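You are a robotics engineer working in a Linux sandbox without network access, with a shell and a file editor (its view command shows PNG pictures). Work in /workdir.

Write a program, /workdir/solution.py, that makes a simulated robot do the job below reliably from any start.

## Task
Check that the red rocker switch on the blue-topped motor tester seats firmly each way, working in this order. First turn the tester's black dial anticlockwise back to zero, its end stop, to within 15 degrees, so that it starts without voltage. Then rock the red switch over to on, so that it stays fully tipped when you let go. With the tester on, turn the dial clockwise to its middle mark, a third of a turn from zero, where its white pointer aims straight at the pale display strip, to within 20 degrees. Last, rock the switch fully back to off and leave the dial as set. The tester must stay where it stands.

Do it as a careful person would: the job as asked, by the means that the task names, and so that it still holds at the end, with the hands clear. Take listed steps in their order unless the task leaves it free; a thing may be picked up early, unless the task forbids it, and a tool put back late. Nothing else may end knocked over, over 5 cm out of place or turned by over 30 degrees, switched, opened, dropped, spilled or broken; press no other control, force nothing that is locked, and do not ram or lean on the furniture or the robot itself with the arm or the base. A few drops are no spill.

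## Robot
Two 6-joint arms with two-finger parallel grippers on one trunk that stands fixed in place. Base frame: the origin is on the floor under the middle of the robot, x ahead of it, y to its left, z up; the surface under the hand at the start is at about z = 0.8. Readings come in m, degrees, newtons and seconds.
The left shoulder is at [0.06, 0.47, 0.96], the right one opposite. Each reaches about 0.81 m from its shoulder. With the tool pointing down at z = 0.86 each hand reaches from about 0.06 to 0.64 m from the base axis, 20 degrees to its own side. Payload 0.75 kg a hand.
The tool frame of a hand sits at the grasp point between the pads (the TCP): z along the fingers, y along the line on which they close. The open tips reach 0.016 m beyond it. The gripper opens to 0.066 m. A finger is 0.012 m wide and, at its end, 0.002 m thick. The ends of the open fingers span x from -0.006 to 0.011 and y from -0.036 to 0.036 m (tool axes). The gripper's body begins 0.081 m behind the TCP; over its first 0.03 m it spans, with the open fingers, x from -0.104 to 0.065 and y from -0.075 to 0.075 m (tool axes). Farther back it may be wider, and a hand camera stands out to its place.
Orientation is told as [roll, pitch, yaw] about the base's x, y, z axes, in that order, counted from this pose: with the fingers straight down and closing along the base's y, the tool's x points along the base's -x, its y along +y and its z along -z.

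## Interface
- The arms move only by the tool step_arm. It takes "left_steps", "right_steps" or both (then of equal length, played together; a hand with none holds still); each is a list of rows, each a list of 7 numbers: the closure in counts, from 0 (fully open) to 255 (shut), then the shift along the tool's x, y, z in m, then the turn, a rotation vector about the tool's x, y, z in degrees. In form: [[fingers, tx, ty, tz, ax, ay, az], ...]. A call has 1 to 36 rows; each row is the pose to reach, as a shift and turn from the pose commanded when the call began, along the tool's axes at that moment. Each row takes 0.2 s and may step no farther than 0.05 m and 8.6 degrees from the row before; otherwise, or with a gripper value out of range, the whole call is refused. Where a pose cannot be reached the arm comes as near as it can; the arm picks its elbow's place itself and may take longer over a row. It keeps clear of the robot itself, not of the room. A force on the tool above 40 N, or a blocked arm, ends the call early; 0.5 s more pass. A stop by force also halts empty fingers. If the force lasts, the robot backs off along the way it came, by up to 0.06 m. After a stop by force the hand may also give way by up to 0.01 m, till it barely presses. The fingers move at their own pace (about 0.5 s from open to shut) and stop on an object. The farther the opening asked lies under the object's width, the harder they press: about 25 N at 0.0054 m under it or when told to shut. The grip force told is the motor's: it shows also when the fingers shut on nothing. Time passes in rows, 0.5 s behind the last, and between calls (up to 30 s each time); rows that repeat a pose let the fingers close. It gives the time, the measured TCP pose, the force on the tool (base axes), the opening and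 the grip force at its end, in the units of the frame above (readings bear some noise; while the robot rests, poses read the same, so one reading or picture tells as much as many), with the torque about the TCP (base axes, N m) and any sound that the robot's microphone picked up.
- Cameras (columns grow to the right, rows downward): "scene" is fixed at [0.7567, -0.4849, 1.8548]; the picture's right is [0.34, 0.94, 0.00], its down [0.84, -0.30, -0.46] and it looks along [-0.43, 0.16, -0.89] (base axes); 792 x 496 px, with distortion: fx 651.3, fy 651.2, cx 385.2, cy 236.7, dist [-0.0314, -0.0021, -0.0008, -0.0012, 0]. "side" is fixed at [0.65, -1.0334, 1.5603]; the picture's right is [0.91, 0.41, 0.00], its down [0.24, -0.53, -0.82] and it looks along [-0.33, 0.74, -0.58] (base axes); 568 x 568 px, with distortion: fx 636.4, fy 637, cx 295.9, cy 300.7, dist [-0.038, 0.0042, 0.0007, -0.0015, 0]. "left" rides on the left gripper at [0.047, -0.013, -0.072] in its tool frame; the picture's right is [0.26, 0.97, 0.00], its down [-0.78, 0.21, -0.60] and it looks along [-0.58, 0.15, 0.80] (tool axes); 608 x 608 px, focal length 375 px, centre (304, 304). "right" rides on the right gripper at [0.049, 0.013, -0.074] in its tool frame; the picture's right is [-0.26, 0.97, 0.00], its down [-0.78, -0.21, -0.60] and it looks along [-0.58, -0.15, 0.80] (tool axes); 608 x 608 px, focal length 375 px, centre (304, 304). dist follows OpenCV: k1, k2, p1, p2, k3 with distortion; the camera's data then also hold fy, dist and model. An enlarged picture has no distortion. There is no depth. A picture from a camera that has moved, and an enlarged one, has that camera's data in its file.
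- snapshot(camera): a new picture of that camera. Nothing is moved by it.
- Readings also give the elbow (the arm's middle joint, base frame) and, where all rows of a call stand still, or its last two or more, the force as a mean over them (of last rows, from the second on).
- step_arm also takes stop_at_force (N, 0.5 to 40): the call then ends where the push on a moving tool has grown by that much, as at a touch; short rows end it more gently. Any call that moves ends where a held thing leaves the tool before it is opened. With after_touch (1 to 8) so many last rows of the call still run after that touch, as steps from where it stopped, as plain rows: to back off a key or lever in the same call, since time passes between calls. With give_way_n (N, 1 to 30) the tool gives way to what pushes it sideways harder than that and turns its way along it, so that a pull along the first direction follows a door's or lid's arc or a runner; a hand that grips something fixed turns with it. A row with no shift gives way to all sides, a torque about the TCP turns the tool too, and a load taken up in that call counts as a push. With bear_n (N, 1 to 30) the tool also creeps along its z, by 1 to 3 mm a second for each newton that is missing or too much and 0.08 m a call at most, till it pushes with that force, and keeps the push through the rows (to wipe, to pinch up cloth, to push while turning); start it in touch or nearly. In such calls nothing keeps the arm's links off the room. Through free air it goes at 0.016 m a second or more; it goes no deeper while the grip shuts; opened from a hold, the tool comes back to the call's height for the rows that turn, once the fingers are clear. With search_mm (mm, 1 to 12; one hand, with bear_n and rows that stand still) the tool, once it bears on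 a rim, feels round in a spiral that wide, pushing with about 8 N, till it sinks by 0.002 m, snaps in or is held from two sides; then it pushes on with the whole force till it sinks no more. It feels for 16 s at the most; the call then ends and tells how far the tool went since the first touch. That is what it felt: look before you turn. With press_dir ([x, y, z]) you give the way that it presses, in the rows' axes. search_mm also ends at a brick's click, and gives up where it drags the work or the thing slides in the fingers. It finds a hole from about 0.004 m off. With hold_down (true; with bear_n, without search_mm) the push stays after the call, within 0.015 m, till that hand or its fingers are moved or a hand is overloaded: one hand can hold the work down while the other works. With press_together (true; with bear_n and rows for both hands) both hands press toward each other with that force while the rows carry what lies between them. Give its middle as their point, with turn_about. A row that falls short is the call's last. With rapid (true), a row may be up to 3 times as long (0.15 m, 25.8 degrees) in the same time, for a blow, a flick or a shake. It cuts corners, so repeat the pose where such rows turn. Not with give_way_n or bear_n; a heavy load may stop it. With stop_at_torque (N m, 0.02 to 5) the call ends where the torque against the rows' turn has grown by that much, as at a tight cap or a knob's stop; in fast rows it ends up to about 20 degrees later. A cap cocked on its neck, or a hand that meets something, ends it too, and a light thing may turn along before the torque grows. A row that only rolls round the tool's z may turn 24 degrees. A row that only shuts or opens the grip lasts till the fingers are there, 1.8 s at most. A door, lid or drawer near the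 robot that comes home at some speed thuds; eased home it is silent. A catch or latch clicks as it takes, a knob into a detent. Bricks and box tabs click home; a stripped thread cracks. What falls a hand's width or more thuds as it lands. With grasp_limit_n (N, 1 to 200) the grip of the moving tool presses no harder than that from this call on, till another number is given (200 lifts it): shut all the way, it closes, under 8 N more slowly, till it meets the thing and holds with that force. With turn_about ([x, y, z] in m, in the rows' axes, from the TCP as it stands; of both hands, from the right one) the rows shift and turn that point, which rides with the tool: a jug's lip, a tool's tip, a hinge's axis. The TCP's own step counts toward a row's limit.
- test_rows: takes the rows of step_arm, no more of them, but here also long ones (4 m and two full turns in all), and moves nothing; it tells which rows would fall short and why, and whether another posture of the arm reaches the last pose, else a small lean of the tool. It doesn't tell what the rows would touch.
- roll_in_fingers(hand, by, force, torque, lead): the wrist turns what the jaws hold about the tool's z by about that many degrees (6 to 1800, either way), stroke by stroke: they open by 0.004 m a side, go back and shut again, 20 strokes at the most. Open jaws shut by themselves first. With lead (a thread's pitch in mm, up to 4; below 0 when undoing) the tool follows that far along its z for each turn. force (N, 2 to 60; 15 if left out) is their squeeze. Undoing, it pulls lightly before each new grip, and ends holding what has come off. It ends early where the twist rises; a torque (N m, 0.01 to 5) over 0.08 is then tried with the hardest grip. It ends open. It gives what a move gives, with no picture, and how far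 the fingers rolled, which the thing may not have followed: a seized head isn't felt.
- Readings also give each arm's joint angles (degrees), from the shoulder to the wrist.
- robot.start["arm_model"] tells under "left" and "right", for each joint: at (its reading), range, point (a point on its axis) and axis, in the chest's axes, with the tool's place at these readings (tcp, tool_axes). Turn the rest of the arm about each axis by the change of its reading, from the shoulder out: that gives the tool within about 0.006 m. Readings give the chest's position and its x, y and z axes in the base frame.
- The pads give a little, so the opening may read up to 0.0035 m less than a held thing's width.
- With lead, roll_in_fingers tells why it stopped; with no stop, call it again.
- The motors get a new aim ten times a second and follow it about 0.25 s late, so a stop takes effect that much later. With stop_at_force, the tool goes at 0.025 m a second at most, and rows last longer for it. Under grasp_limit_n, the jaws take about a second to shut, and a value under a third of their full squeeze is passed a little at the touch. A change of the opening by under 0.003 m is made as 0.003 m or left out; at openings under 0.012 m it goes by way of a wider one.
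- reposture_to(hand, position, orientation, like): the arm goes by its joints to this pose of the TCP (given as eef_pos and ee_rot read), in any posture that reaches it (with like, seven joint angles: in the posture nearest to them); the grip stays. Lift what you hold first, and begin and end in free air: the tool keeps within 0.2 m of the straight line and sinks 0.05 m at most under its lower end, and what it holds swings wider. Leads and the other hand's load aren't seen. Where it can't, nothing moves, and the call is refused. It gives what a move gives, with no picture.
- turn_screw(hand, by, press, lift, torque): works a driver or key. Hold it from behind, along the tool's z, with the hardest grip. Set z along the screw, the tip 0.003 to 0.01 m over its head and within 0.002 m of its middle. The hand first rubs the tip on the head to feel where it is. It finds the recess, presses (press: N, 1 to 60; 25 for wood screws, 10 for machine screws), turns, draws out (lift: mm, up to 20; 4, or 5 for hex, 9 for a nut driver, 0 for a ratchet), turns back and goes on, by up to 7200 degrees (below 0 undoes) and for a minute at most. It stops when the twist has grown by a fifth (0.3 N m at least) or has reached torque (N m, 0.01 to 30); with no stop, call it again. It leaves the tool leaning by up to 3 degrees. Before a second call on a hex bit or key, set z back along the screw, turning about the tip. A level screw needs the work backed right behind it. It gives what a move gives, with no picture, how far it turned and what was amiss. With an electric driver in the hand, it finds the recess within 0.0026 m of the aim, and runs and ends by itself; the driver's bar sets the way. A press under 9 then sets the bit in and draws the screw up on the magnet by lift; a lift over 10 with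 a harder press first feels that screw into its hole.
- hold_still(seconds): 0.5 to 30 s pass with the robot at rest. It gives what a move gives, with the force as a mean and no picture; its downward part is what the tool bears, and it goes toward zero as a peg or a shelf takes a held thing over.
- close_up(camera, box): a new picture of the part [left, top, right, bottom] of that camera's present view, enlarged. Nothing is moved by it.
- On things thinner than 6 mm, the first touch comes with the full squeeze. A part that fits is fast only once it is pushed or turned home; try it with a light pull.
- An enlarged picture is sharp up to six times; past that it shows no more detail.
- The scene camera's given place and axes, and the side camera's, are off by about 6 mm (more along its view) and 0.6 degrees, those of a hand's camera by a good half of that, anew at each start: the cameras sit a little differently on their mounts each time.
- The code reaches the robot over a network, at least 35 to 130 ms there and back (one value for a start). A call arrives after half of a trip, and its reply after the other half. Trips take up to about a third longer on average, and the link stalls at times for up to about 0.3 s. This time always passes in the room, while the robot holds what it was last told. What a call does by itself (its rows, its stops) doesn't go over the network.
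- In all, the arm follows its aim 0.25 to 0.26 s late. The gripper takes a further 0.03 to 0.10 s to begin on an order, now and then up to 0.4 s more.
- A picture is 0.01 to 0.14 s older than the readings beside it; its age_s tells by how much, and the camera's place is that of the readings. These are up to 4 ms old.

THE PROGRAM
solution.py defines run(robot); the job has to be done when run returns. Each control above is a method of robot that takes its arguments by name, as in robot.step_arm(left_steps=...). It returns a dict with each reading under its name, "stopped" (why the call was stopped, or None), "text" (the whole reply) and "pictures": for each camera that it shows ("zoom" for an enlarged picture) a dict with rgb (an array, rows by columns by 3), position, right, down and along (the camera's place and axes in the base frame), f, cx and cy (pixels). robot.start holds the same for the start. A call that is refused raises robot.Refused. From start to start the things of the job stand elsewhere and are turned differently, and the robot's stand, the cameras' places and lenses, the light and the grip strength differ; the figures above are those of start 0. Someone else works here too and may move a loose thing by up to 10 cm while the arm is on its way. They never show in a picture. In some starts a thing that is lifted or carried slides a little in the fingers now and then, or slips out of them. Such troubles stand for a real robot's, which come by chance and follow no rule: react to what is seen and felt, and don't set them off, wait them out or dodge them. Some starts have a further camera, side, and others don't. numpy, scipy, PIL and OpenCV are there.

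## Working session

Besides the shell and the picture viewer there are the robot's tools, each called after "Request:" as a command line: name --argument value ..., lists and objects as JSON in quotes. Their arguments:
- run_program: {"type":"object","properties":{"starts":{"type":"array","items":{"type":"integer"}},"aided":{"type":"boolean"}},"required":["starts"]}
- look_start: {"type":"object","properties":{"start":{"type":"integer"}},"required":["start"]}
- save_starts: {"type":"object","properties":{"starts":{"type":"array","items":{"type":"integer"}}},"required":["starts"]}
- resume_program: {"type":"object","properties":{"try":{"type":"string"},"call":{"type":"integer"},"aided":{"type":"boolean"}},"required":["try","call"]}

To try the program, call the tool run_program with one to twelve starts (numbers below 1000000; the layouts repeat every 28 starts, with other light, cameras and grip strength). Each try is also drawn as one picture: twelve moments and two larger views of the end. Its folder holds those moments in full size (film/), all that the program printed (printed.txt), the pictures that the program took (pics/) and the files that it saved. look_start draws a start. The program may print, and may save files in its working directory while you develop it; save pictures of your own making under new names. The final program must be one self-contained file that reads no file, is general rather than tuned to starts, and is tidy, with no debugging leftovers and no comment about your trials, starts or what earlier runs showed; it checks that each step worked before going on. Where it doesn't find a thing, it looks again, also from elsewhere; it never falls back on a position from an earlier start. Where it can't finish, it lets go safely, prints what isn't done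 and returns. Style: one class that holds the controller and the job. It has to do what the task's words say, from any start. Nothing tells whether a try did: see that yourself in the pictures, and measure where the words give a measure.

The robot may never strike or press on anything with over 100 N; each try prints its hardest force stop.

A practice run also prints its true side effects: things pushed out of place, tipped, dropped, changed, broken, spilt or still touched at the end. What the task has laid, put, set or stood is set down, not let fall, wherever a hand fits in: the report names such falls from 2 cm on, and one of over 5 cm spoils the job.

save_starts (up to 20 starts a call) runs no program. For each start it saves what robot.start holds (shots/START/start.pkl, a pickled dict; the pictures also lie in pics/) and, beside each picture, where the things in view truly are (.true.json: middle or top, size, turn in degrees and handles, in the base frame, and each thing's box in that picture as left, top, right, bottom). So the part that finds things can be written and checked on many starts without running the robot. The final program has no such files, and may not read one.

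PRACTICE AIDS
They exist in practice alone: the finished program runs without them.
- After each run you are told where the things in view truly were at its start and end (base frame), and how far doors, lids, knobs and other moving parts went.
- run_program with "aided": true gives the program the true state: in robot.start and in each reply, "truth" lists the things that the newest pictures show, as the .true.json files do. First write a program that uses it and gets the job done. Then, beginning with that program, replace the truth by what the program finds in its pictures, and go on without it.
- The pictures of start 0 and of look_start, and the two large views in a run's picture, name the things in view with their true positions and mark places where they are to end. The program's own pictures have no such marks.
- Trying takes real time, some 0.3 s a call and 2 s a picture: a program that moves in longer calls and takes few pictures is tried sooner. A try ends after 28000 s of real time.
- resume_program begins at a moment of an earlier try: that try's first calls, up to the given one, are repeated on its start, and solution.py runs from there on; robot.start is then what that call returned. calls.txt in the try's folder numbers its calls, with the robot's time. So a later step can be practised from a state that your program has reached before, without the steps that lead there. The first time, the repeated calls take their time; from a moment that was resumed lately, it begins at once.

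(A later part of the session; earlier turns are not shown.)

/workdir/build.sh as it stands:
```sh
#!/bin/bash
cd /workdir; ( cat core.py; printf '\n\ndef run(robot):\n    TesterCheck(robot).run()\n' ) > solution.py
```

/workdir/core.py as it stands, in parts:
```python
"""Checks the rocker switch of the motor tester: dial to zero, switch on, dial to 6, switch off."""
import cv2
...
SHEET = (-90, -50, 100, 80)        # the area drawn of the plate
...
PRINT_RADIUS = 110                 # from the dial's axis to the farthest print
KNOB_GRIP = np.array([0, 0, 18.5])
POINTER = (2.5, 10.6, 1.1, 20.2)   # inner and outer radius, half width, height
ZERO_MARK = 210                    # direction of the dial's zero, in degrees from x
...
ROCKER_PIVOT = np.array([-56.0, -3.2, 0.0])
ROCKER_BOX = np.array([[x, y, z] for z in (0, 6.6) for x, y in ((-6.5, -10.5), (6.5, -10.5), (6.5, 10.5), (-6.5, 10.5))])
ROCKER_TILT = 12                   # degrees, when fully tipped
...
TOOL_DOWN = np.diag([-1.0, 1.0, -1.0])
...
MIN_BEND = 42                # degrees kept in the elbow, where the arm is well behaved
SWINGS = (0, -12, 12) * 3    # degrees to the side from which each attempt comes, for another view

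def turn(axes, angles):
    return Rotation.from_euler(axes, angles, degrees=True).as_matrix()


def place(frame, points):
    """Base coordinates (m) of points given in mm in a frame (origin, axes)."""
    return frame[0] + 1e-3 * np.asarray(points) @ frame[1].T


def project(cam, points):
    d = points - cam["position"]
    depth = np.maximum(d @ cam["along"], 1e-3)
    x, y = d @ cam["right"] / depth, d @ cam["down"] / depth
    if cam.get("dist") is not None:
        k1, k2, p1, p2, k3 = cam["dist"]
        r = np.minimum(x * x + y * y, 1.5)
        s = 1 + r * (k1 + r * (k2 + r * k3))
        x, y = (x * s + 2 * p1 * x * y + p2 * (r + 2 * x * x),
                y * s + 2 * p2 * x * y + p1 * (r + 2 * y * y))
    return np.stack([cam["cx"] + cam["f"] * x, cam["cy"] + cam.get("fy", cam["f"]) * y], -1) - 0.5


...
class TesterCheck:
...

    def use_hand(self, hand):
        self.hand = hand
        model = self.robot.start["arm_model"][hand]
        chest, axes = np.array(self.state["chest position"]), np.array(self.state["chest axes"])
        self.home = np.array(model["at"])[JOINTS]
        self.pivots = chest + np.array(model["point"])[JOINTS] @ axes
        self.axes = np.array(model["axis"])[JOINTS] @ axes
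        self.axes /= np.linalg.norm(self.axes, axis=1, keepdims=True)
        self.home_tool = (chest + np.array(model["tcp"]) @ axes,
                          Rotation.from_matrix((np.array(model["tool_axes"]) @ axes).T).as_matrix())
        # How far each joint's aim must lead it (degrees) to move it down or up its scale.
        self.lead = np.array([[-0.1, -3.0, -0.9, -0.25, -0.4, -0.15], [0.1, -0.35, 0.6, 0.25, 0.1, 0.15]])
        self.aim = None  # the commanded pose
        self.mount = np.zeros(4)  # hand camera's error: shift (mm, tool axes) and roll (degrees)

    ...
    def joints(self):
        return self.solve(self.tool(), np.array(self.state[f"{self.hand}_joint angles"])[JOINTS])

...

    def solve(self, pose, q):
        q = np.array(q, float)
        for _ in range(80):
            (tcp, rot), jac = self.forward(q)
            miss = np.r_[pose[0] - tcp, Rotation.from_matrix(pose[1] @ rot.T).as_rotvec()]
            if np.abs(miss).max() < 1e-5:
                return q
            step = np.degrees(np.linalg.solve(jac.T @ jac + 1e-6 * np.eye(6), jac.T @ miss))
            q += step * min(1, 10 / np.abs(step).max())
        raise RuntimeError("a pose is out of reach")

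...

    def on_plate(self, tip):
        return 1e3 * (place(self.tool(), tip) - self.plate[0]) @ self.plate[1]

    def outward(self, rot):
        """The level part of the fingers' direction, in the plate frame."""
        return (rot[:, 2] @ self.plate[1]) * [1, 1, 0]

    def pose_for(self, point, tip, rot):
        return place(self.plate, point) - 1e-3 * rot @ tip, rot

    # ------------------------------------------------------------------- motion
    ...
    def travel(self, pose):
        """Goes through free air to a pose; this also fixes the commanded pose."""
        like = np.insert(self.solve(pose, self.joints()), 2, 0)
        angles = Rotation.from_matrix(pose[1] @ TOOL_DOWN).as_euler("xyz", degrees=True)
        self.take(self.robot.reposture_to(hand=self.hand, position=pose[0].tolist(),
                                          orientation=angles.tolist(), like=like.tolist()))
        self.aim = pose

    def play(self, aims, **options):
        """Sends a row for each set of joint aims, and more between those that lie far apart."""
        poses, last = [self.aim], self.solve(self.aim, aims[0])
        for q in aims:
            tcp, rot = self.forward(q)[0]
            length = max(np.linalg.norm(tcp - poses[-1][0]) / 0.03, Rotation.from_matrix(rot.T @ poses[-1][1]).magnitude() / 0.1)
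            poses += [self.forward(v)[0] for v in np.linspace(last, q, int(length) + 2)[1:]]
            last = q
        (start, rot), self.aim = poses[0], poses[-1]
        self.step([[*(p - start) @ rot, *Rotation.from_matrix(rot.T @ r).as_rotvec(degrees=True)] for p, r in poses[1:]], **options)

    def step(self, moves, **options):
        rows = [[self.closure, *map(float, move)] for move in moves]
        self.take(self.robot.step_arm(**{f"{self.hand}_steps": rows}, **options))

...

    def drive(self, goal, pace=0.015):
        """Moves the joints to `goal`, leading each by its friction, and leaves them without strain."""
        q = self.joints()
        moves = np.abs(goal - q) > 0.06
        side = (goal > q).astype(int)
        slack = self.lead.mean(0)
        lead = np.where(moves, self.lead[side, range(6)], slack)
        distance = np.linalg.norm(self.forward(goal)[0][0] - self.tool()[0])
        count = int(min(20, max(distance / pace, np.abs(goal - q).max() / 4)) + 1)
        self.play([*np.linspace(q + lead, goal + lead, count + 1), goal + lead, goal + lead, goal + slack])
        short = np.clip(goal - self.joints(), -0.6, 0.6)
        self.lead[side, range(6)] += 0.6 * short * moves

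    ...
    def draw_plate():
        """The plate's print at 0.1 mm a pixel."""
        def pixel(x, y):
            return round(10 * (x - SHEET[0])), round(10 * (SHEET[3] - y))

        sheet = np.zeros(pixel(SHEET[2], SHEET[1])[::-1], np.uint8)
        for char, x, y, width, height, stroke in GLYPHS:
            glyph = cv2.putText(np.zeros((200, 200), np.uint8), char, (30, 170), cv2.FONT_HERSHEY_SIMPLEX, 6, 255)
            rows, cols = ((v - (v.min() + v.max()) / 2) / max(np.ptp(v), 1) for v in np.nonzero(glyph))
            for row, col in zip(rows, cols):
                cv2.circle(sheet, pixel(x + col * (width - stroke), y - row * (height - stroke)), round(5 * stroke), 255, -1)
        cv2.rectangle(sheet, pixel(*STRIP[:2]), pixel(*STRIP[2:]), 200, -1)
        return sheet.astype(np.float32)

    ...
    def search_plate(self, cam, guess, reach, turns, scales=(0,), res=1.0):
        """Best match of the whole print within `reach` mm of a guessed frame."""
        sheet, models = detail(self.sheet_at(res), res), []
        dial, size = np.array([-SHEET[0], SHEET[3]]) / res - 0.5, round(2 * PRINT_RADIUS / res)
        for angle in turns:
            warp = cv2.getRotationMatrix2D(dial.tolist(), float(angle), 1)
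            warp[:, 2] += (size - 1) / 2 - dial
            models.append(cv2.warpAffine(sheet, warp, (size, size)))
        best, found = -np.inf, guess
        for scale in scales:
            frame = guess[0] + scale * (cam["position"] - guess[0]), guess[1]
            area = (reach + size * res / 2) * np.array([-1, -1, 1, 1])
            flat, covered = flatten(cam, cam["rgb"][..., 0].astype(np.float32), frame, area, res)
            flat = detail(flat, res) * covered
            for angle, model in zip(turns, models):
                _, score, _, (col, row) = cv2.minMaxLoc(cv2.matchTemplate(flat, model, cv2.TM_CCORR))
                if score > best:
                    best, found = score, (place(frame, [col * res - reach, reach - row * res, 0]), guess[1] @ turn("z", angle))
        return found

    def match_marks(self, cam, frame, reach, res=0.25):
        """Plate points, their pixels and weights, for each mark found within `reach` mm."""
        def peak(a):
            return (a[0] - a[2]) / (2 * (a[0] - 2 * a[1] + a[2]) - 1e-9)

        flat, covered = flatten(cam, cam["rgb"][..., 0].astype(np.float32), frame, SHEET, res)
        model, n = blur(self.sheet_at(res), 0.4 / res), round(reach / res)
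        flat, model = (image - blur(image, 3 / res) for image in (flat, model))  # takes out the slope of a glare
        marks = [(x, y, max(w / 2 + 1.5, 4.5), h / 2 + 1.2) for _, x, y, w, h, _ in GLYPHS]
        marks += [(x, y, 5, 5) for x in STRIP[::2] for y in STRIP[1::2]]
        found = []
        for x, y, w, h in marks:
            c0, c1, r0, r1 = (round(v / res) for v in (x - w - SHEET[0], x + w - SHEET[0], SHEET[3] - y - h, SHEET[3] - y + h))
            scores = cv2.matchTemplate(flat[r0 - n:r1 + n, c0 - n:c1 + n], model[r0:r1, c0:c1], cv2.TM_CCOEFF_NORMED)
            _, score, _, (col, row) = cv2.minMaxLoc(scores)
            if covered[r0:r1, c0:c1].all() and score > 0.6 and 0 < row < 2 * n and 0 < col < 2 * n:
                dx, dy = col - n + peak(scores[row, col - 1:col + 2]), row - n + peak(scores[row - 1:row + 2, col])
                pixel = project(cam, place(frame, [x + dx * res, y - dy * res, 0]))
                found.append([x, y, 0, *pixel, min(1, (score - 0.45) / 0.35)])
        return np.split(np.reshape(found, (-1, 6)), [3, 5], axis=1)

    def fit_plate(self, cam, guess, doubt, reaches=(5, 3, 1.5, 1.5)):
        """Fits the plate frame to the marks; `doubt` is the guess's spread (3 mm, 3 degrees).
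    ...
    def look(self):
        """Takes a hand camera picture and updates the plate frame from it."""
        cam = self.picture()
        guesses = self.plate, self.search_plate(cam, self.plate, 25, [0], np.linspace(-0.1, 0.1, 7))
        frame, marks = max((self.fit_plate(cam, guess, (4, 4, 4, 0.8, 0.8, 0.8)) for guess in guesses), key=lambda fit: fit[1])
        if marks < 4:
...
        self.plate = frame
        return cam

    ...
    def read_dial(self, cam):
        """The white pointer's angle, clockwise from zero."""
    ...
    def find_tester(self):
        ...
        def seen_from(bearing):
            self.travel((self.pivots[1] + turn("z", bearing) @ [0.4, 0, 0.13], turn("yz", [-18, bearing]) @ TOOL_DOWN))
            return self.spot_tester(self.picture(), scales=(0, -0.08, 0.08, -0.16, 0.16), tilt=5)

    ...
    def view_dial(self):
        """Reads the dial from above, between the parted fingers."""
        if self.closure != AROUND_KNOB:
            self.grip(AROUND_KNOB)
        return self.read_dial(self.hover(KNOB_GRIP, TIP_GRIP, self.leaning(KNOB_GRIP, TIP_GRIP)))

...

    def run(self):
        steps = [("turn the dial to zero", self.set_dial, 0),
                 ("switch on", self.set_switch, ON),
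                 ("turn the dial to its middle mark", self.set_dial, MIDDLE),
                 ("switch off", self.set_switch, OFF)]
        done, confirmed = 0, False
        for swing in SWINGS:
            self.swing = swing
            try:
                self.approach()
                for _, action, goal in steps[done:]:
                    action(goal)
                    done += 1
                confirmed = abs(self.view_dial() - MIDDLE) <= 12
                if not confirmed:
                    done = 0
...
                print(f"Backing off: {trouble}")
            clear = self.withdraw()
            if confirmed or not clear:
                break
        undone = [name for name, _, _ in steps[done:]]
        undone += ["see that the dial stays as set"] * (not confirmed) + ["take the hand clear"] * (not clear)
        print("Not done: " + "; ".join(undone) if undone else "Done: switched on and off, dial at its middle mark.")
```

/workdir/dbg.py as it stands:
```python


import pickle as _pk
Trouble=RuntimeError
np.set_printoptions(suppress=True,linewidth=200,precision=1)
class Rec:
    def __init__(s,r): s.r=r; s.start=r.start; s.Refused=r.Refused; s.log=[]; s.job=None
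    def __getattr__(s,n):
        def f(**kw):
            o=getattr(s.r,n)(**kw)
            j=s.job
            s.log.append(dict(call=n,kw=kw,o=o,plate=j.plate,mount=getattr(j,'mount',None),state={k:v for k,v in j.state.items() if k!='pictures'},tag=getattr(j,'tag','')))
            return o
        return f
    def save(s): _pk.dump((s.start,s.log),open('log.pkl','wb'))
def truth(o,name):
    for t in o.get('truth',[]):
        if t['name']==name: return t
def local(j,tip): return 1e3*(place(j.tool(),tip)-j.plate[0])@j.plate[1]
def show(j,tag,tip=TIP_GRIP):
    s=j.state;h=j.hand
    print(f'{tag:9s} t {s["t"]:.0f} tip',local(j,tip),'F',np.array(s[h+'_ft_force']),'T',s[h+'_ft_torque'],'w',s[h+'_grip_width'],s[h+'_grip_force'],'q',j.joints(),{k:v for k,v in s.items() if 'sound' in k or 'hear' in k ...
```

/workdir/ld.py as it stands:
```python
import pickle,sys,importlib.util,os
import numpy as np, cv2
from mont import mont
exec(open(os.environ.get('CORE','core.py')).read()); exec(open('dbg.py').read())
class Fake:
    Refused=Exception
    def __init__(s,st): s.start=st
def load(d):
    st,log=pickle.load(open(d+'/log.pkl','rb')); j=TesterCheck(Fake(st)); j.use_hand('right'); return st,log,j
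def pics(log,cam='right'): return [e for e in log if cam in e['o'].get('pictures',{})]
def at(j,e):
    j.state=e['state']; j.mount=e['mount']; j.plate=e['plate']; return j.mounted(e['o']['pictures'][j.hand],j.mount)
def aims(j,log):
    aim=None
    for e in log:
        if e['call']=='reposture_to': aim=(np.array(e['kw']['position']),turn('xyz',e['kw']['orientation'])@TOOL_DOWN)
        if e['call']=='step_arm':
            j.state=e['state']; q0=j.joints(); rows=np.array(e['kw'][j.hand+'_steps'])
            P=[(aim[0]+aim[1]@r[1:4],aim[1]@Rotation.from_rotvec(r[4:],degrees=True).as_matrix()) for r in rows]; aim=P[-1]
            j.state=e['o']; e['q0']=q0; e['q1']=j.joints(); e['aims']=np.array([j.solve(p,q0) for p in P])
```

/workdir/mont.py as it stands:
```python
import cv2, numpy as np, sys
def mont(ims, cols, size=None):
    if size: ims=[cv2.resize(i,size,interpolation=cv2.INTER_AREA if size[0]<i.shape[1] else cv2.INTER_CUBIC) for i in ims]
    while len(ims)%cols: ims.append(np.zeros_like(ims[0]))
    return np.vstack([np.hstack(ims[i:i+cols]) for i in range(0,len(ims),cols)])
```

```bash
cd /workdir && python - <<'EOF'
s=open('core.py').read()
def rep(a,b):
    global s
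    assert s.count(a)==1,(a,s.count(a)); s=s.replace(a,b)
rep('''"""Checks the rocker switch of the motor tester: dial to zero, switch on, dial to 6, switch off."""''',
    '''"""Checks the motor tester's rocker switch: dial to zero, switch on, dial to its middle mark, switch off."""''')
rep('''ROCKER_BOX = np.array([[x, y, z] for z in (0, 6.6) for x, y in ((-6.5, -10.5), (6.5, -10.5), (6.5, 10.5), (-6.5, 10.5))])''',
    '''ROCKER_BOX = np.array([[6.5 * x, 10.5 * y, z] for z in (0, 6.6) for x, y in ((-1, -1), (1, -1), (1, 1), (-1, 1))])''')
rep('''KNOB_GRIP = np.array([0, 0, 18.5])
''','''KNOB_GRIP = np.array([0, 0, 18.5])  # high on the knob, clear of its skirt
''')
rep('''def project(cam, points):
''','''def project(cam, points):
    """The pixels at which a camera sees points of the base frame."""
''')
rep('''    def use_hand(self, hand):
''','''    def use_hand(self, hand):
        """Takes up that arm's model; its home is where it stood at first."""
''')
rep('''    def solve(self, pose, q):
''','''    def solve(self, pose, q):
        """Joint angles near `q` that give a tool pose."""
''')
rep('''    def on_plate(self, tip):
''','''    def on_plate(self, tip):
        """Where a point of the tool lies in the plate frame."""
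''')
rep('''    def pose_for(self, point, tip, rot):
''','''    def pose_for(self, point, tip, rot):
        """The tool pose, with axes `rot`, that puts `tip` on a plate point."""
''')
rep('''    def play(self, aims, **options):''','''    def play(self, aims):''')
rep('''            length = max(np.linalg.norm(tcp - poses[-1][0]) / 0.03, Rotation.from_matrix(rot.T @ poses[-1][1]).magnitude() / 0.1)
''','''            length = max(np.linalg.norm(tcp - poses[-1][0]) / 0.03,
                         Rotation.from_matrix(rot.T @ poses[-1][1]).magnitude() / 0.1)
''')
rep('''        self.step([[*(p - start) @ rot, *Rotation.from_matrix(rot.T @ r).as_rotvec(degrees=True)] for p, r in poses[1:]], **options)
''','''        self.step([[*(p - start) @ rot, *Rotation.from_matrix(rot.T @ r).as_rotvec(degrees=True)]
                   for p, r in poses[1:]])
''')
rep('''    def drive(self, goal, pace=0.015):''','''    def drive(self, goal):''')
rep('''distance / pace''','''distance / 0.015''')
rep('''                cv2.circle(sheet, pixel(x + col * (width - stroke), y - row * (height - stroke)), round(5 * stroke), 255, -1)
''','''                dot = pixel(x + col * (width - stroke), y - row * (height - stroke))
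                cv2.circle(sheet, dot, round(5 * stroke), 255, -1)
''')
rep('''        """Best match of the whole print within `reach` mm of a guessed frame."""
''','''        """Best match of the whole print within `reach` mm of a guessed frame.

        `turns` are degrees about its z, `scales` parts of the way from it to the camera."""
''')
rep('''                    best, found = score, (place(frame, [col * res - reach, reach - row * res, 0]), guess[1] @ turn("z", angle))
''','''                    best = score
                    found = place(frame, [col * res - reach, reach - row * res, 0]), guess[1] @ turn("z", angle)
''')
rep('''            c0, c1, r0, r1 = (round(v / res) for v in (x - w - SHEET[0], x + w - SHEET[0], SHEET[3] - y - h, SHEET[3] - y + h))
''','''            c0, c1 = (round((v - SHEET[0]) / res) for v in (x - w, x + w))
            r0, r1 = (round((SHEET[3] - v) / res) for v in (y + h, y - h))
''')
rep('''        frame, marks = max((self.fit_plate(cam, guess, (4, 4, 4, 0.8, 0.8, 0.8)) for guess in guesses), key=lambda fit: fit[1])
''','''        fits = [self.fit_plate(cam, guess, (4, 4, 4, 0.8, 0.8, 0.8)) for guess in guesses]
        frame, marks = max(fits, key=lambda fit: fit[1])
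''')
rep('''            self.travel((self.pivots[1] + turn("z", bearing) @ [0.4, 0, 0.13], turn("yz", [-18, bearing]) @ TOOL_DOWN))
''','''            position = self.pivots[1] + turn("z", bearing) @ [0.4, 0, 0.13]
            self.travel((position, turn("yz", [-18, bearing]) @ TOOL_DOWN))
''')
rep('''    def run(self):
''','''    def run(self):
        """Takes the steps in their order, going on after a back-off with the first that is not done."""
''')
open('core.py','w').write(s)
EOF
./build.sh; awk 'length>120{print FNR": "length}' solution.py; sed -n '312,$p' solution.py; python -c "import solution"
```

```text
        return np.split(np.reshape(found, (-1, 6)), [3, 5], axis=1)

    def fit_plate(self, cam, guess, doubt, reaches=(5, 3, 1.5, 1.5)):
        """Fits the plate frame to the marks; `doubt` is the guess's spread (3 mm, 3 degrees).

        Gives the frame and the number of marks that agree with it."""
        def moved(v):
            return guess[0] + 1e-3 * v[:3], Rotation.from_rotvec(v[3:], degrees=True).as_matrix() @ guess[1]

        def misses(v):
            return project(cam, place(moved(v), points)) - pixels

        v = np.zeros(6)
        for reach in reaches:
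            points, pixels, quality = self.match_marks(cam, moved(v), reach)
            if len(points) < 4:
                return guess, 0
            weight = quality
            for spread in (3 * reach, 1.5 * reach, 1, 1):
                v = least_squares(lambda v: np.r_[(weight * misses(v) / 0.6).ravel(), v / doubt], v).x
                weight = quality / np.hypot(1, np.linalg.norm(misses(v), axis=1, keepdims=True) / spread) ** 2
        return moved(v), int((np.linalg.norm(misses(v), axis=1) < 1.5).sum())

    def mounted(self, cam, mount):
        """The hand camera's data, corrected by a mount error."""
        roll = Rotation.from_rotvec(cam["along"] * mount[3], degrees=True).as_matrix()
        return {**cam, "position": cam["position"] + 1e-3 * self.tool()[1] @ mount[:3],
                "right": roll @ cam["right"], "down": roll @ cam["down"]}

    def calibrate_camera(self):
        """Finds the hand camera's mount error from the open fingers' outlines; tells if they fit."""
        cam = self.snapshot(self.hand)
        tool, grey = self.tool(), blur(cam["rgb"].mean(2, dtype=np.float32), 1.0)
        near = np.sign((cam["position"] - tool[0]) @ tool[1][:, 1])
        points, normals = [], []
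        for side, edges in zip((-near, near), FINGER_EDGES):
            for edge in (edges + [0, 500 * self.state[f"{self.hand}_grip_width"], 0]) * [1, side, 1]:
                dx, dy = np.diff(project(cam, place(tool, edge)), axis=0)[0]
                points.extend(np.linspace(*edge, 8))
                normals.extend([side * np.array([-dy, dx]) / np.hypot(dx, dy)] * 8)
        points, normals = np.array(points), np.array(normals)

        def outline(mount):
            return project(self.mounted(cam, mount), place(tool, points))

        shifts = np.stack(np.meshgrid(*[np.arange(-12, 12.1, 0.8)] * 3), -1).reshape(-1, 3)
        pixels, tone = project(cam, place(tool, points - shifts[:, None])), np.sqrt(grey)
        contrast = sample(tone, pixels + 3 * normals) - sample(tone, pixels - 3 * normals)
        mount = np.r_[shifts[np.minimum(contrast, 5).mean(1).argmax()], 0]
        for reach in (6, 3):
            across = outline(mount) + np.arange(-reach, reach, 0.2)[:, None, None] * normals
            rise = np.gradient(sample(grey, across, order=3), 0.2, axis=0)
            edge, clear = across[rise.argmax(0), range(len(points))], rise.max(0) > 3
            fit = least_squares(lambda m: np.r_[((outline(m) - edge) * normals).sum(1) * clear, m / [20, 20, 20, 1]],
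                                mount, loss="soft_l1", f_scale=0.5)
            mount = fit.x
        good = (clear & (np.abs(fit.fun[:-4]) < 1)).reshape(6, -1).mean(1).min() > 0.6
        if good:
            self.mount = mount
        return good

    def snapshot(self, camera):
        return self.robot.snapshot(camera=camera)["pictures"][camera]

    def picture(self):
        return self.mounted(self.snapshot(self.hand), self.mount)

    def look(self):
        """Takes a hand camera picture and updates the plate frame from it."""
        cam = self.picture()
        guesses = self.plate, self.search_plate(cam, self.plate, 25, [0], np.linspace(-0.1, 0.1, 7))
        fits = [self.fit_plate(cam, guess, (4, 4, 4, 0.8, 0.8, 0.8)) for guess in guesses]
        frame, marks = max(fits, key=lambda fit: fit[1])
        if marks < 4:
            raise RuntimeError("the hand camera has lost the tester's print")
        self.plate = frame
        return cam

    def spot_tester(self, cam, scales=(0,), tilt=0.01):
        """Searches the bench in a picture for the tester, however it is turned; tells if it is there.

        `scales` and `tilt` (degrees) allow for the error in the camera's pose."""
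        bench = np.array([0.5, np.clip(cam["position"][1], -0.2, 0.2), BENCH_Z + PLATE_HEIGHT]), np.eye(3)
        for scale in scales:
            guess = self.search_plate(cam, bench, 750, range(0, 360, 4), [scale], res=1.5)
            frame, marks = self.fit_plate(cam, guess, (50, 50, 50, tilt, tilt, 5))
            rocker = project(cam, place(frame, ROCKER_PIVOT + ROCKER_BOX[4:] * [0.5, 0.5, 1]))
            red, green, blue = (np.median(sample(channel, rocker)) for channel in np.moveaxis(cam["rgb"], 2, 0))
            if marks >= (5 if red > 1.5 * max(green, blue) else 8):  # glare can wash out much of the print
                self.plate = frame
                return True
        return False

    def read_dial(self, cam):
        """The white pointer's angle, clockwise from zero."""
        inner, outer, half, height = POINTER
        along, across = (v.ravel() for v in np.meshgrid(np.arange(0.5, outer, 0.4), np.arange(-2.4, 2.5, 0.4)))
        bar = np.clip((half - np.abs(across)) / 0.6 + 0.5, 0, 1) * np.clip(along - inner + 0.5, 0, 1)
        bar = (bar - bar.mean()) / bar.std()
        angles, grey, scores = np.arange(-60, 300), cam["rgb"].mean(2, dtype=np.float32), []
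        spots = np.exp(1j * np.radians(ZERO_MARK - angles))[:, None] * (along + 1j * across)
        for lift in np.arange(-1, 1.1, 0.125):
            points = np.stack([spots.real, spots.imag, np.full(spots.shape, height + lift)], -1)
            seen = sample(grey, project(cam, place(self.plate, points)))
            scores.append((seen * bar).mean(1) / np.hypot(seen.std(1), 3) - 0.1 * lift ** 2)
        if np.max(scores) < 0.55:
            raise RuntimeError("the dial's pointer cannot be made out")
        return angles[np.max(scores, 0).argmax()]

    def read_rocker(self, cam):
        """The rocker's tilt toward on: that at which its faces best divide the picture's colours."""
        tilts = np.arange(-18, 19)
        faces = np.zeros((len(tilts), *cam["rgb"].shape[:2]), np.uint8)
        for tilt, labels in zip(tilts, faces):
            corners = ROCKER_PIVOT + ROCKER_BOX @ turn("x", -tilt).T
            corners[:, 2] = np.maximum(corners[:, 2], 0)
            pixels = project(cam, place(self.plate, corners))
            for label, face in enumerate(([0, 1, 5, 4], [1, 2, 6, 5], [2, 3, 7, 6], [3, 0, 4, 7], [4, 5, 6, 7]), 1):
                if cv2.contourArea(pixels[face].astype(np.float32), oriented=True) < 0:
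                    cv2.fillConvexPoly(labels, np.int32(16 * pixels[face]), label, shift=4)
        around = cv2.dilate(faces.max(0), np.ones((5, 5))) > 0
        rgb = cam["rgb"][around].astype(float)
        colours = np.c_[rgb / 255, 2 * rgb[:, 0] / (rgb.sum(1) + 30)]
        spreads = [sum(colours[labels == k].var(0).sum() * np.mean(labels == k) for k in np.unique(labels))
                   for labels in faces[:, around]]
        best = np.argmin(spreads)
        inside = faces[best, around] > 0
        if not inside.any() or colours[inside, 3].mean() < colours[~inside, 3].mean() + 0.1:
            raise RuntimeError("the red rocker cannot be made out")
        return tilts[best]

    # ---------------------------------------------------------------------- job

    def find_tester(self):
        """Looks for the tester with the fixed cameras, then with each hand from over the bench."""
        def seen_from(bearing):
            position = self.pivots[1] + turn("z", bearing) @ [0.4, 0, 0.13]
            self.travel((position, turn("yz", [-18, bearing]) @ TOOL_DOWN))
            return self.spot_tester(self.picture(), scales=(0, -0.08, 0.08, -0.16, 0.16), tilt=5)

        for camera in ("scene", "side"):
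            if camera in self.robot.start["pictures"] and self.spot_tester(self.snapshot(camera)):
                return
        for hand, inward in (("right", 1), ("left", -1)):
            self.use_hand(hand)
            found = any(seen_from(inward * bearing) for bearing in (35, 0, -35))
            self.travel(self.home_tool)
            if found:
                return
        raise RuntimeError("the tester is not found")

    def approach(self):
        """Brings the nearer hand from its home over the tester and finds the plate with its camera."""
        self.find_tester()
        self.use_hand("left" if self.plate[0][1] > 0 else "right")
        calibrated = self.calibrate_camera()
        self.travel(self.pose_for(KNOB_GRIP, TIP_GRIP + [0, 0, 100], self.leaning(KNOB_GRIP, TIP_GRIP)))
        if not (calibrated or self.calibrate_camera()):
            raise RuntimeError("the hand camera does not make out the fingers")
        cam = self.picture()
        guess = self.search_plate(cam, self.plate, 120, range(-12, 13, 4), np.linspace(-0.25, 0.25, 11))
        frame, marks = self.fit_plate(cam, guess, (30, 30, 30, 5, 5, 5))
        if marks < 8:
            raise RuntimeError("the hand camera does not find the tester")
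        self.plate = frame

    def hover(self, point, tip, rot, back=40):
        """Holds `tip` some way back from a plate point, along the fingers, and looks."""
        self.settle(self.pose_for(point, tip + [0, 0, back], rot), within=4, tries=3)
        return self.look()

    def reach(self, point, tip, rot):
        """Brings `tip` to a plate point, with a look on the way, and confirms that with the camera."""
        if np.linalg.norm(self.on_plate(tip) - point) > 20:
            self.hover(point, tip, rot, back=15)
        for _ in range(5):
            self.settle(self.pose_for(point, tip, rot), within=1.1, tries=6)
            self.look()
            miss = self.on_plate(tip) - point
            if np.hypot(*miss[:2]) < 1.5 and abs(miss[2]) < 2:
                return
        raise RuntimeError("the hand does not come to rest at its place")

    def twist(self, angle):
        """Takes the knob lightly, rolls the wrist by `angle` and lets go."""
        q = self.solve(self.aim, self.joints())
        try:
            if not 0.018 < self.grip(SHUT, force=5) < 0.029:
                raise RuntimeError("the fingers do not hold the knob")
            self.play([q + [0, 0, 0, 0, 0, roll] for roll in (*np.linspace(0, angle, 9), angle)])
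        finally:
            self.grip(AROUND_KNOB)

    def view_dial(self):
        """Reads the dial from above, between the parted fingers."""
        if self.closure != AROUND_KNOB:
            self.grip(AROUND_KNOB)
        return self.read_dial(self.hover(KNOB_GRIP, TIP_GRIP, self.leaning(KNOB_GRIP, TIP_GRIP)))

    def set_dial(self, goal):
        """Turns the dial in strokes so short that the leaning fingers stay nearly level on the knob."""
        angle = self.view_dial()
        rot = self.leaning(KNOB_GRIP, TIP_GRIP)
        longest = 2 * np.degrees(np.arcsin(np.sin(np.radians(10)) / np.linalg.norm(self.outward(rot))))
        spare = 7 if goal == 0 else 4  # degrees for the pads' play, and to meet the end stop
        for _ in range(12):
            if abs(goal - angle) <= 4:
                break
            stroke = np.clip(1.1 * (goal - angle) + spare * np.sign(goal - angle), -longest, longest)
            self.reach(KNOB_GRIP, TIP_GRIP, rot @ turn("z", -stroke / 2))
            self.twist(stroke)
            angle = self.read_dial(self.look())
        angle = self.view_dial()
        if abs(goal - angle) > 8:
            raise RuntimeError(f"the dial stands at {angle} degrees")

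    def press(self, point, way, rot):
        """Presses the rocker's raised end down along its arc till it has clicked, then lifts off."""
        lead = self.lead.mean(0)
        lead[1] = self.lead[1, 1]
        skid = 0.33 * self.outward(rot) / np.linalg.norm(self.outward(rot))  # of the soft arm, for each mm of depth
        clicked = False
        for depth in range(-2, 20, 3):
            aim = point + [0, 0.3 * way * np.clip(depth, 0, 5), -depth] - max(depth, 0) * skid
            self.play([self.solve(self.pose_for(aim, TIP_CORNER, rot), self.joints()) + lead] * 2)
            if clicked:
                break
            clicked = "click" in str(self.state.get("heard"))
        self.drive(self.solve(self.pose_for(self.on_plate(TIP_CORNER) + [0, 0, 14], TIP_CORNER, rot), self.joints()))

    def set_switch(self, way):
        """Rocks the switch over with the shut fingers and sees that it stays fully tipped."""
        point = ROCKER_PIVOT + [0, 6.5 * way, 8.2]
        above = point + [0, 0, 7]
        rot = self.leaning(point, TIP_CORNER, least=49)  # more upright, the camera would miss the print
        if self.grip(SHUT) > 0.004:
            raise RuntimeError("the fingers do not shut")
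        for presses_left in (3, 2, 1, 0):
            tilt = self.read_rocker(self.hover(above, TIP_CORNER, rot))
            if way * tilt > ROCKER_TILT - 5:
                return
            if presses_left:
                self.reach(above, TIP_CORNER, rot)
                self.press(point, way, rot)
        raise RuntimeError(f"the rocker stands at {tilt} degrees")

    def withdraw(self):
        """Rises straight up from wherever the hand is, opens it and takes it home; tells if it got there."""
        for _ in range(3):
            try:
                if self.tool()[0][2] < BENCH_Z + 0.2:
                    up = self.tool()[1].T @ [0, 0, 0.02]
                    self.step([[*k * up, 0, 0, 0] for k in range(1, 6)])
                self.grip(0)
                self.travel(self.home_tool)
                return True
            except (RuntimeError, self.robot.Refused) as trouble:
                print(f"While withdrawing: {trouble}")
        return False

    def run(self):
        """Takes the steps in their order, going on after a back-off with the first that is not done."""
        steps = [("turn the dial to zero", self.set_dial, 0),
                 ("switch on", self.set_switch, ON),
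                 ("turn the dial to its middle mark", self.set_dial, MIDDLE),
                 ("switch off", self.set_switch, OFF)]
        done, confirmed = 0, False
        for swing in SWINGS:
            self.swing = swing
            try:
                self.approach()
                for _, action, goal in steps[done:]:
                    action(goal)
                    done += 1
                confirmed = abs(self.view_dial() - MIDDLE) <= 12
                if not confirmed:
                    done = 0
                    raise RuntimeError("the dial has not stayed as set")
            except (RuntimeError, self.robot.Refused) as trouble:
                print(f"Backing off: {trouble}")
            clear = self.withdraw()
            if confirmed or not clear:
                break
        undone = [name for name, _, _ in steps[done:]]
        undone += ["see that the dial stays as set"] * (not confirmed) + ["take the hand clear"] * (not clear)
        print("Not done: " + "; ".join(undone) if undone else "Done: switched on and off, dial at its middle mark.")


def run(robot):
    TesterCheck(robot).run()
```

```bash
cd /workdir && python - <<'EOF'
s=open('core.py').read()
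a='''        """Fits the plate frame to the marks; `doubt` is the guess's spread (3 mm, 3 degrees).

        Gives the frame and the number of marks that agree with it."""
'''
assert a in s
s=s.replace(a,'''        """Fits the plate frame to the marks; gives it and the number of marks that agree with it.

        `doubt` is the guess's spread along the base's axes (mm) and about them (degrees)."""
''')
open('core.py','w').write(s)
EOF
( sed 's/"left" if self.plate\[0\]\[1\] > 0 else/"left" if self.plate[0][1] > -0.09 else/; s/^SWINGS = (0, -12, 12) \* 3/SWINGS = (0, -12, 12)/' core.py; cat dbg.py dev.py ) > solution.py; grep -n '"left" if' solution.py
```

```text
466:        self.use_hand("left" if self.plate[0][1] > -0.09 else "right")
```

Request:
run_program --starts '[16,135]' --aided true

```text
start 16: the program ran to its end; ended at 251 s after 170 calls; force stops 0; side effects: none; picture: runs/021_start16/film.png
truly, at the start (base frame, m): volts dial middle [0.559, -0.065, 0.861], turned to 60.0 degrees (shut 0.0, open 240.0); tester power switch middle [0.554, -0.009, 0.855], turned to -12.0 degrees (shut -12.0, open 12.0); motor tester middle [0.58, -0.07, 0.829], turned -90.0 degrees; motor lead plug middle [0.549, -0.375, 0.806], turned 90.0 degrees
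truly, at the end (base frame, m): volts dial middle [0.561, -0.064, 0.861], turned to 208.7 degrees (shut 0.0, open 240.0); tester power switch middle [0.558, -0.008, 0.855], turned to -12.0 degrees (shut -12.0, open 12.0); motor tester middle [0.583, -0.069, 0.829], turned -91.0 degrees; motor lead plug middle [0.549, -0.375, 0.806], turned 90.0 degrees
truly, parts that move: volts dial turns from 0 (shut) to 240 (open) degrees: 60 at the start, 58.6 to 208.7 on the way, 208.7 at the end; tester power switch turns from -12 (shut) to 12 (open) degrees: -12 at the start, -12 to -12 on the way, -12 at the end
Backing off: the dial's pointer cannot be made out
Backing off: the dial's pointer cannot be made out
Backing off: the dial's pointer cannot be made out
Not done: turn the dial to zero; switch on; turn the dial to its middle mark; switch off; see that the dial stays as set
calls 170 t 250.8 maxF 21 mount [-1.9  0.3  1.6 -0.2]

start 135: the program ran to its end; ended at 431 s after 273 calls; force stops 0; side effects: none; picture: runs/021_start135/film.png
truly, at the start (base frame, m): volts dial middle [0.559, -0.065, 0.861], turned to 60.0 degrees (shut 0.0, open 240.0); tester power switch middle [0.554, -0.009, 0.855], turned to -12.0 degrees (shut -12.0, open 12.0); motor tester middle [0.58, -0.07, 0.829], turned -90.0 degrees; motor lead plug middle [0.549, -0.375, 0.806], turned 90.0 degrees; star screwdriver middle [0.485, -0.516, 0.813], turned 0.0 degrees
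truly, at the end (base frame, m): volts dial middle [0.562, -0.066, 0.861], turned to 239.8 degrees (shut 0.0, open 240.0); tester power switch middle [0.557, -0.01, 0.855], turned to -12.0 degrees (shut -12.0, open 12.0); motor tester middle [0.583, -0.071, 0.829], turned -90.0 degrees; motor lead plug middle [0.549, -0.375, 0.806], turned 90.0 degrees; star screwdriver middle [0.485, -0.516, 0.813], turned 0.0 degrees
truly, parts that move: volts dial turns from 0 (shut) to 240 (open) degrees: 60 at the start, 59.4 to 240 on the way, 239.8 at the end; tester power switch turns from -12 (shut) to 12 (open) degrees: -12 at the start, -12 to -12 on the way, -12 at the end
Backing off: the dial stands at 188 degrees
Backing off: the dial's pointer cannot be made out
Backing off: the dial's pointer cannot be made out
Not done: turn the dial to zero; switch on; turn the dial to its middle mark; switch off; see that the dial stays as set
calls 273 t 430.8 maxF 23 mount [ 1.4 -1.5 -1.1 -0.3]
```

```bash
cd /workdir && head -30 runs/021_start135/trace.txt | cut -c1-150; python - <<'EOF'
from ld import *
st,log,j=load('runs/021_start135')
np.set_printoptions(precision=2)
for h in ('right','left'):
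    j.use_hand(h); print(h,'home',j.home,'\naxes\n',j.axes,'\nwrist axis . tool z',j.axes[5]@j.home_tool[1][:,2], 'pivots\n', j.pivots)
EOF
```

```text
t 11 dial 55 marks [23, 23] [true dial 60.0 sw -12.0 at [0.559, -0.065, 0.852] yaw -90.0]
  reach [ 0.2 -0.6  1.7] calls 4 marks [17, 17] lean 52 0.4/+1.8
  twist -25 w [0.0225, 0.0225, 0.0244, 0.0363, 0.0363]
t 26 dial 62 marks [9, 9] [true dial 69.8 sw -12.0 at [0.559, -0.065, 0.852] yaw -90.0]
  reach [ 0.2 -0.8 -2. ] calls 3 marks [18, 18] lean 52 1.4/-4.3 0.3/-1.3
  twist -25 w [0.0232, 0.0232, 0.0251, 0.0361, 0.0361]
t 40 dial 70 marks [9, 9] [true dial 81.7 sw -12.0 at [0.559, -0.065, 0.852] yaw -90.0]
  reach [ 0.6 -1.3 -1.4] calls 2 marks [18, 18] lean 52 0.9/-0.7
  twist -25 w [0.023, 0.023, 0.0251, 0.0361, 0.0361]
t 53 dial 185 marks [9, 9] [true dial 88.3 sw -12.0 at [0.559, -0.065, 0.852] yaw -90.0]
  reach [0.2 0.5 0.3] calls 11 marks [17, 17] lean 52 0.5/-1.9 | 1.3/+0.2 1.2/-1.4 1.2/+1.7 0.6/-2.3 1.7/-5.0 1.7/-3.8 | 0.5/+0.3
  twist -25 w [0.023, 0.023, 0.0251, 0.0361, 0.0361]
t 78 dial 180 marks [9, 9] [true dial 102.6 sw -12.0 at [0.559, -0.065, 0.852] yaw -90.0]
  reach [-0.2 -0.4 -1.9] calls 5 marks [18, 18] lean 52 1.0/-1.5 1.7/-3.0 1.5/-1.2 0.2/-1.4
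  twist -25 w [0.0253, 0.0253, 0.029, 0.0359, 0.0359]
t 95 dial 170 marks [10, 10] [true dial 111.3 sw -12.0 at [0.559, -0.065, 0.852] yaw -90.0]
  reach [-0.1 -0.9 -1. ] calls 3 marks [18, 18] lean 52 2.0/+0.4 0.5/-0.5
  twist -25 w [0.0253, 0.0251, 0.0288, 0.0357, 0.0357]
t 109 dial 127 marks [10, 10] [true dial 126.8 sw -12.0 at [0.559, -0.065, 0.852] yaw -90.0]
  reach [ 0.5 -0.9 -1.2] calls 4 marks [18, 18] lean 52 1.2/-3.3 0.9/-2.1 0.7/-0.7
  twist -25 w [0.023, 0.023, 0.0248, 0.0359, 0.0359]
t 125 dial 142 marks [9, 9] [true dial 139.1 sw -12.0 at [0.559, -0.065, 0.852] yaw -90.0]
  reach [-0.5  0.2 -1.3] calls 3 marks [18, 18] lean 52 1.4/+1.6 0.5/-0.5
  twist -25 w [0.023, 0.023, 0.0246, 0.0357, 0.0357]
t 141 dial 148 marks [9, 9] [true dial 147.3 sw -12.0 at [0.559, -0.065, 0.852] yaw -90.0]
  reach [-0.2 -1.  -1.2] calls 4 marks [18, 18] lean 52 1.4/-1.5 1.5/-1.9 0.7/-0.7
  twist -25 w [0.023, 0.023, 0.0248, 0.0359, 0.0359]
t 158 dial 162 marks [9, 9] [true dial 157.7 sw -12.0 at [0.559, -0.065, 0.852] yaw -90.0]
  reach [ 0.4 -0.8 -1.4] calls 4 marks [18, 18] lean 52 1.0/-1.5 1.8/-2.5 0.5/-0.7
  twist -25 w [0.0232, 0.0232, 0.0251, 0.0359, 0.0359]
right home [50.07  6.52 77.54  0.05 96.62 49.91] 
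axes
 [[ 0.    0.    1.  ]
 [-0.77  0.64  0.  ]
 [-0.77  0.64  0.  ]
 [ 0.64  0.76  0.1 ]
 [-0.77  0.64  0.  ]
 [-0.01 -0.01 -1.  ]] 
wrist axis . tool z 0.9999996728153886 pivots
 [[ 0.06 -0.47  0.91]
 [ 0.06 -0.47  0.96]
 [ 0.12 -0.4   1.25]
 [ 0.25 -0.25  1.27]
 [ 0.31 -0.17  1.28]
 [ 0.31 -0.17  1.18]]
left home [ 60.69  19.23  59.6    0.01 101.84  60.62] 
axes
 [[ 0.    0.   -1.  ]
 [ 0.87  0.49  0.  ]
 [ 0.87  0.49  0.  ]
 [-0.48  0.86 -0.19]
 [ 0.87  0.49 -0.  ]
 [ 0.01 -0.01  1.  ]] 
wrist axis . tool z -0.9999996777788339 pivots
 [[0.06 0.47 0.91]
 [0.06 0.47 0.96]
 [0.14 0.33 1.22]
 [0.23 0.16 1.26]
 [0.28 0.08 1.28]
 [0.28 0.08 1.18]]
```

```bash
cd /workdir && python - <<'EOF'
s=open('core.py').read()
def rep(a,b):
    global s
    assert s.count(a)==1,(a,s.count(a)); s=s.replace(a,b)
rep('''        """Takes the knob lightly, rolls the wrist by `angle` and lets go."""
        q = self.solve(self.aim, self.joints())
''','''        """Takes the knob lightly, rolls the wrist clockwise by `angle` and lets go."""
        q = self.solve(self.aim, self.joints())
        roll = np.r_[np.zeros(5), np.sign(self.axes[5] @ self.home_tool[1][:, 2])]  # the two arms are mirrored
''')
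rep('''            self.play([q + [0, 0, 0, 0, 0, roll] for roll in (*np.linspace(0, angle, 9), angle)])
''','''            self.play([q + part * roll for part in (*np.linspace(0, angle, 9), angle)])
''')
rep('''        longest = 2 * np.degrees(np.arcsin(np.sin(np.radians(10)) / np.linalg.norm(self.outward(rot))))
''','''        slant = np.linalg.norm(self.outward(rot))
        longest = 2 * np.degrees(np.arcsin(np.sin(np.radians(10)) / slant))
''')
rep('''            angle = self.read_dial(self.look())
''','''            angle = self.read_dial(self.look()) if slant < 0.7 else self.view_dial()  # else seen too flat from here
''')
open('core.py','w').write(s)
EOF
grep -h -o "lean [0-9]*" runs/01[459]*/trace.txt runs/020*/trace.txt | sort | uniq -c | tr '\n' ';'
( sed 's/"left" if self.plate\[0\]\[1\] > 0 else/"left" if self.plate[0][1] > -0.09 else/; s/^SWINGS = (0, -12, 12) \* 3/SWINGS = (0, -12, 12)/' core.py; cat dbg.py dev.py ) > solution.py
```

```text
     13 lean 24;      5 lean 25;      7 lean 26;     12 lean 27;     42 lean 28;     16 lean 29;     11 lean 35;     25 lean 36;     16 lean 37;      3 lean 47;      2 lean 48;      9 lean 49;     19 lean 50;     11 lean 51;
```

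Request:
run_program --starts '[16,135]' --aided true

```text
start 16: the program ran to its end; ended at 429 s after 302 calls; force stops 0; side effects: none; picture: runs/022_start16/film.png
truly, at the start (base frame, m): volts dial middle [0.559, -0.065, 0.861], turned to 60.0 degrees (shut 0.0, open 240.0); tester power switch middle [0.554, -0.009, 0.855], turned to -12.0 degrees (shut -12.0, open 12.0); motor tester middle [0.58, -0.07, 0.829], turned -90.0 degrees; motor lead plug middle [0.549, -0.375, 0.806], turned 90.0 degrees
truly, at the end (base frame, m): volts dial middle [0.558, -0.066, 0.861], turned to 113.1 degrees (shut 0.0, open 240.0); tester power switch middle [0.554, -0.01, 0.855], turned to -12.0 degrees (shut -12.0, open 12.0); motor tester middle [0.58, -0.07, 0.829], turned -90.0 degrees; motor lead plug middle [0.549, -0.375, 0.806], turned 90.0 degrees
truly, parts that move: volts dial turns from 0 (shut) to 240 (open) degrees: 60 at the start, 4.9 to 113.1 on the way, 113.1 at the end; tester power switch turns from -12 (shut) to 12 (open) degrees: -12 at the start, -12 to 12 on the way, -12 at the end
Backing off: the arm stopped: stopped in row 7 (left hand): the held thing left the tool; the commanded pose is now the measured one
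Backing off: the arm stopped: stopped in row 4 (left hand): the held thing left the tool; the commanded pose is now the measured one
Done: switched on and off, dial at its middle mark.
calls 302 t 429.0 maxF 21 mount [-1.9 -0.2  1.9  0.1]

start 135: the program ran to its end; ended at 364 s after 248 calls; force stops 0; side effects: none; picture: runs/022_start135/film.png
truly, at the start (base frame, m): volts dial middle [0.559, -0.065, 0.861], turned to 60.0 degrees (shut 0.0, open 240.0); tester power switch middle [0.554, -0.009, 0.855], turned to -12.0 degrees (shut -12.0, open 12.0); motor tester middle [0.58, -0.07, 0.829], turned -90.0 degrees; motor lead plug middle [0.549, -0.375, 0.806], turned 90.0 degrees; star screwdriver middle [0.485, -0.516, 0.813], turned 0.0 degrees
truly, at the end (base frame, m): volts dial middle [0.558, -0.065, 0.861], turned to 115.2 degrees (shut 0.0, open 240.0); tester power switch middle [0.554, -0.009, 0.855], turned to -12.0 degrees (shut -12.0, open 12.0); motor tester middle [0.58, -0.07, 0.829], turned -90.0 degrees; motor lead plug middle [0.549, -0.375, 0.806], turned 90.0 degrees; star screwdriver middle [0.485, -0.516, 0.813], turned 0.0 degrees
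truly, parts that move: volts dial turns from 0 (shut) to 240 (open) degrees: 60 at the start, 4.8 to 115.2 on the way, 115.2 at the end; tester power switch turns from -12 (shut) to 12 (open) degrees: -12 at the start, -12 to 12 on the way, -12 at the end
Done: switched on and off, dial at its middle mark.
calls 248 t 363.6 maxF 20 mount [ 1.6 -1.2 -1.  -0.2]
```

```bash
cd /workdir && ./build.sh && cp solution.py final_v1.py && awk 'length>120{print FNR": "length}' solution.py; grep -n -E "truth|open\(|pickle|Dev" solution.py; grep -n '"left" if\|^SWINGS' solution.py; tail -4 solution.py
```

```text
50:SWINGS = (0, -12, 12) * 3    # degrees to the side from which each attempt comes, for another view
466:        self.use_hand("left" if self.plate[0][1] > 0 else "right")


def run(robot):
    TesterCheck(robot).run()
```

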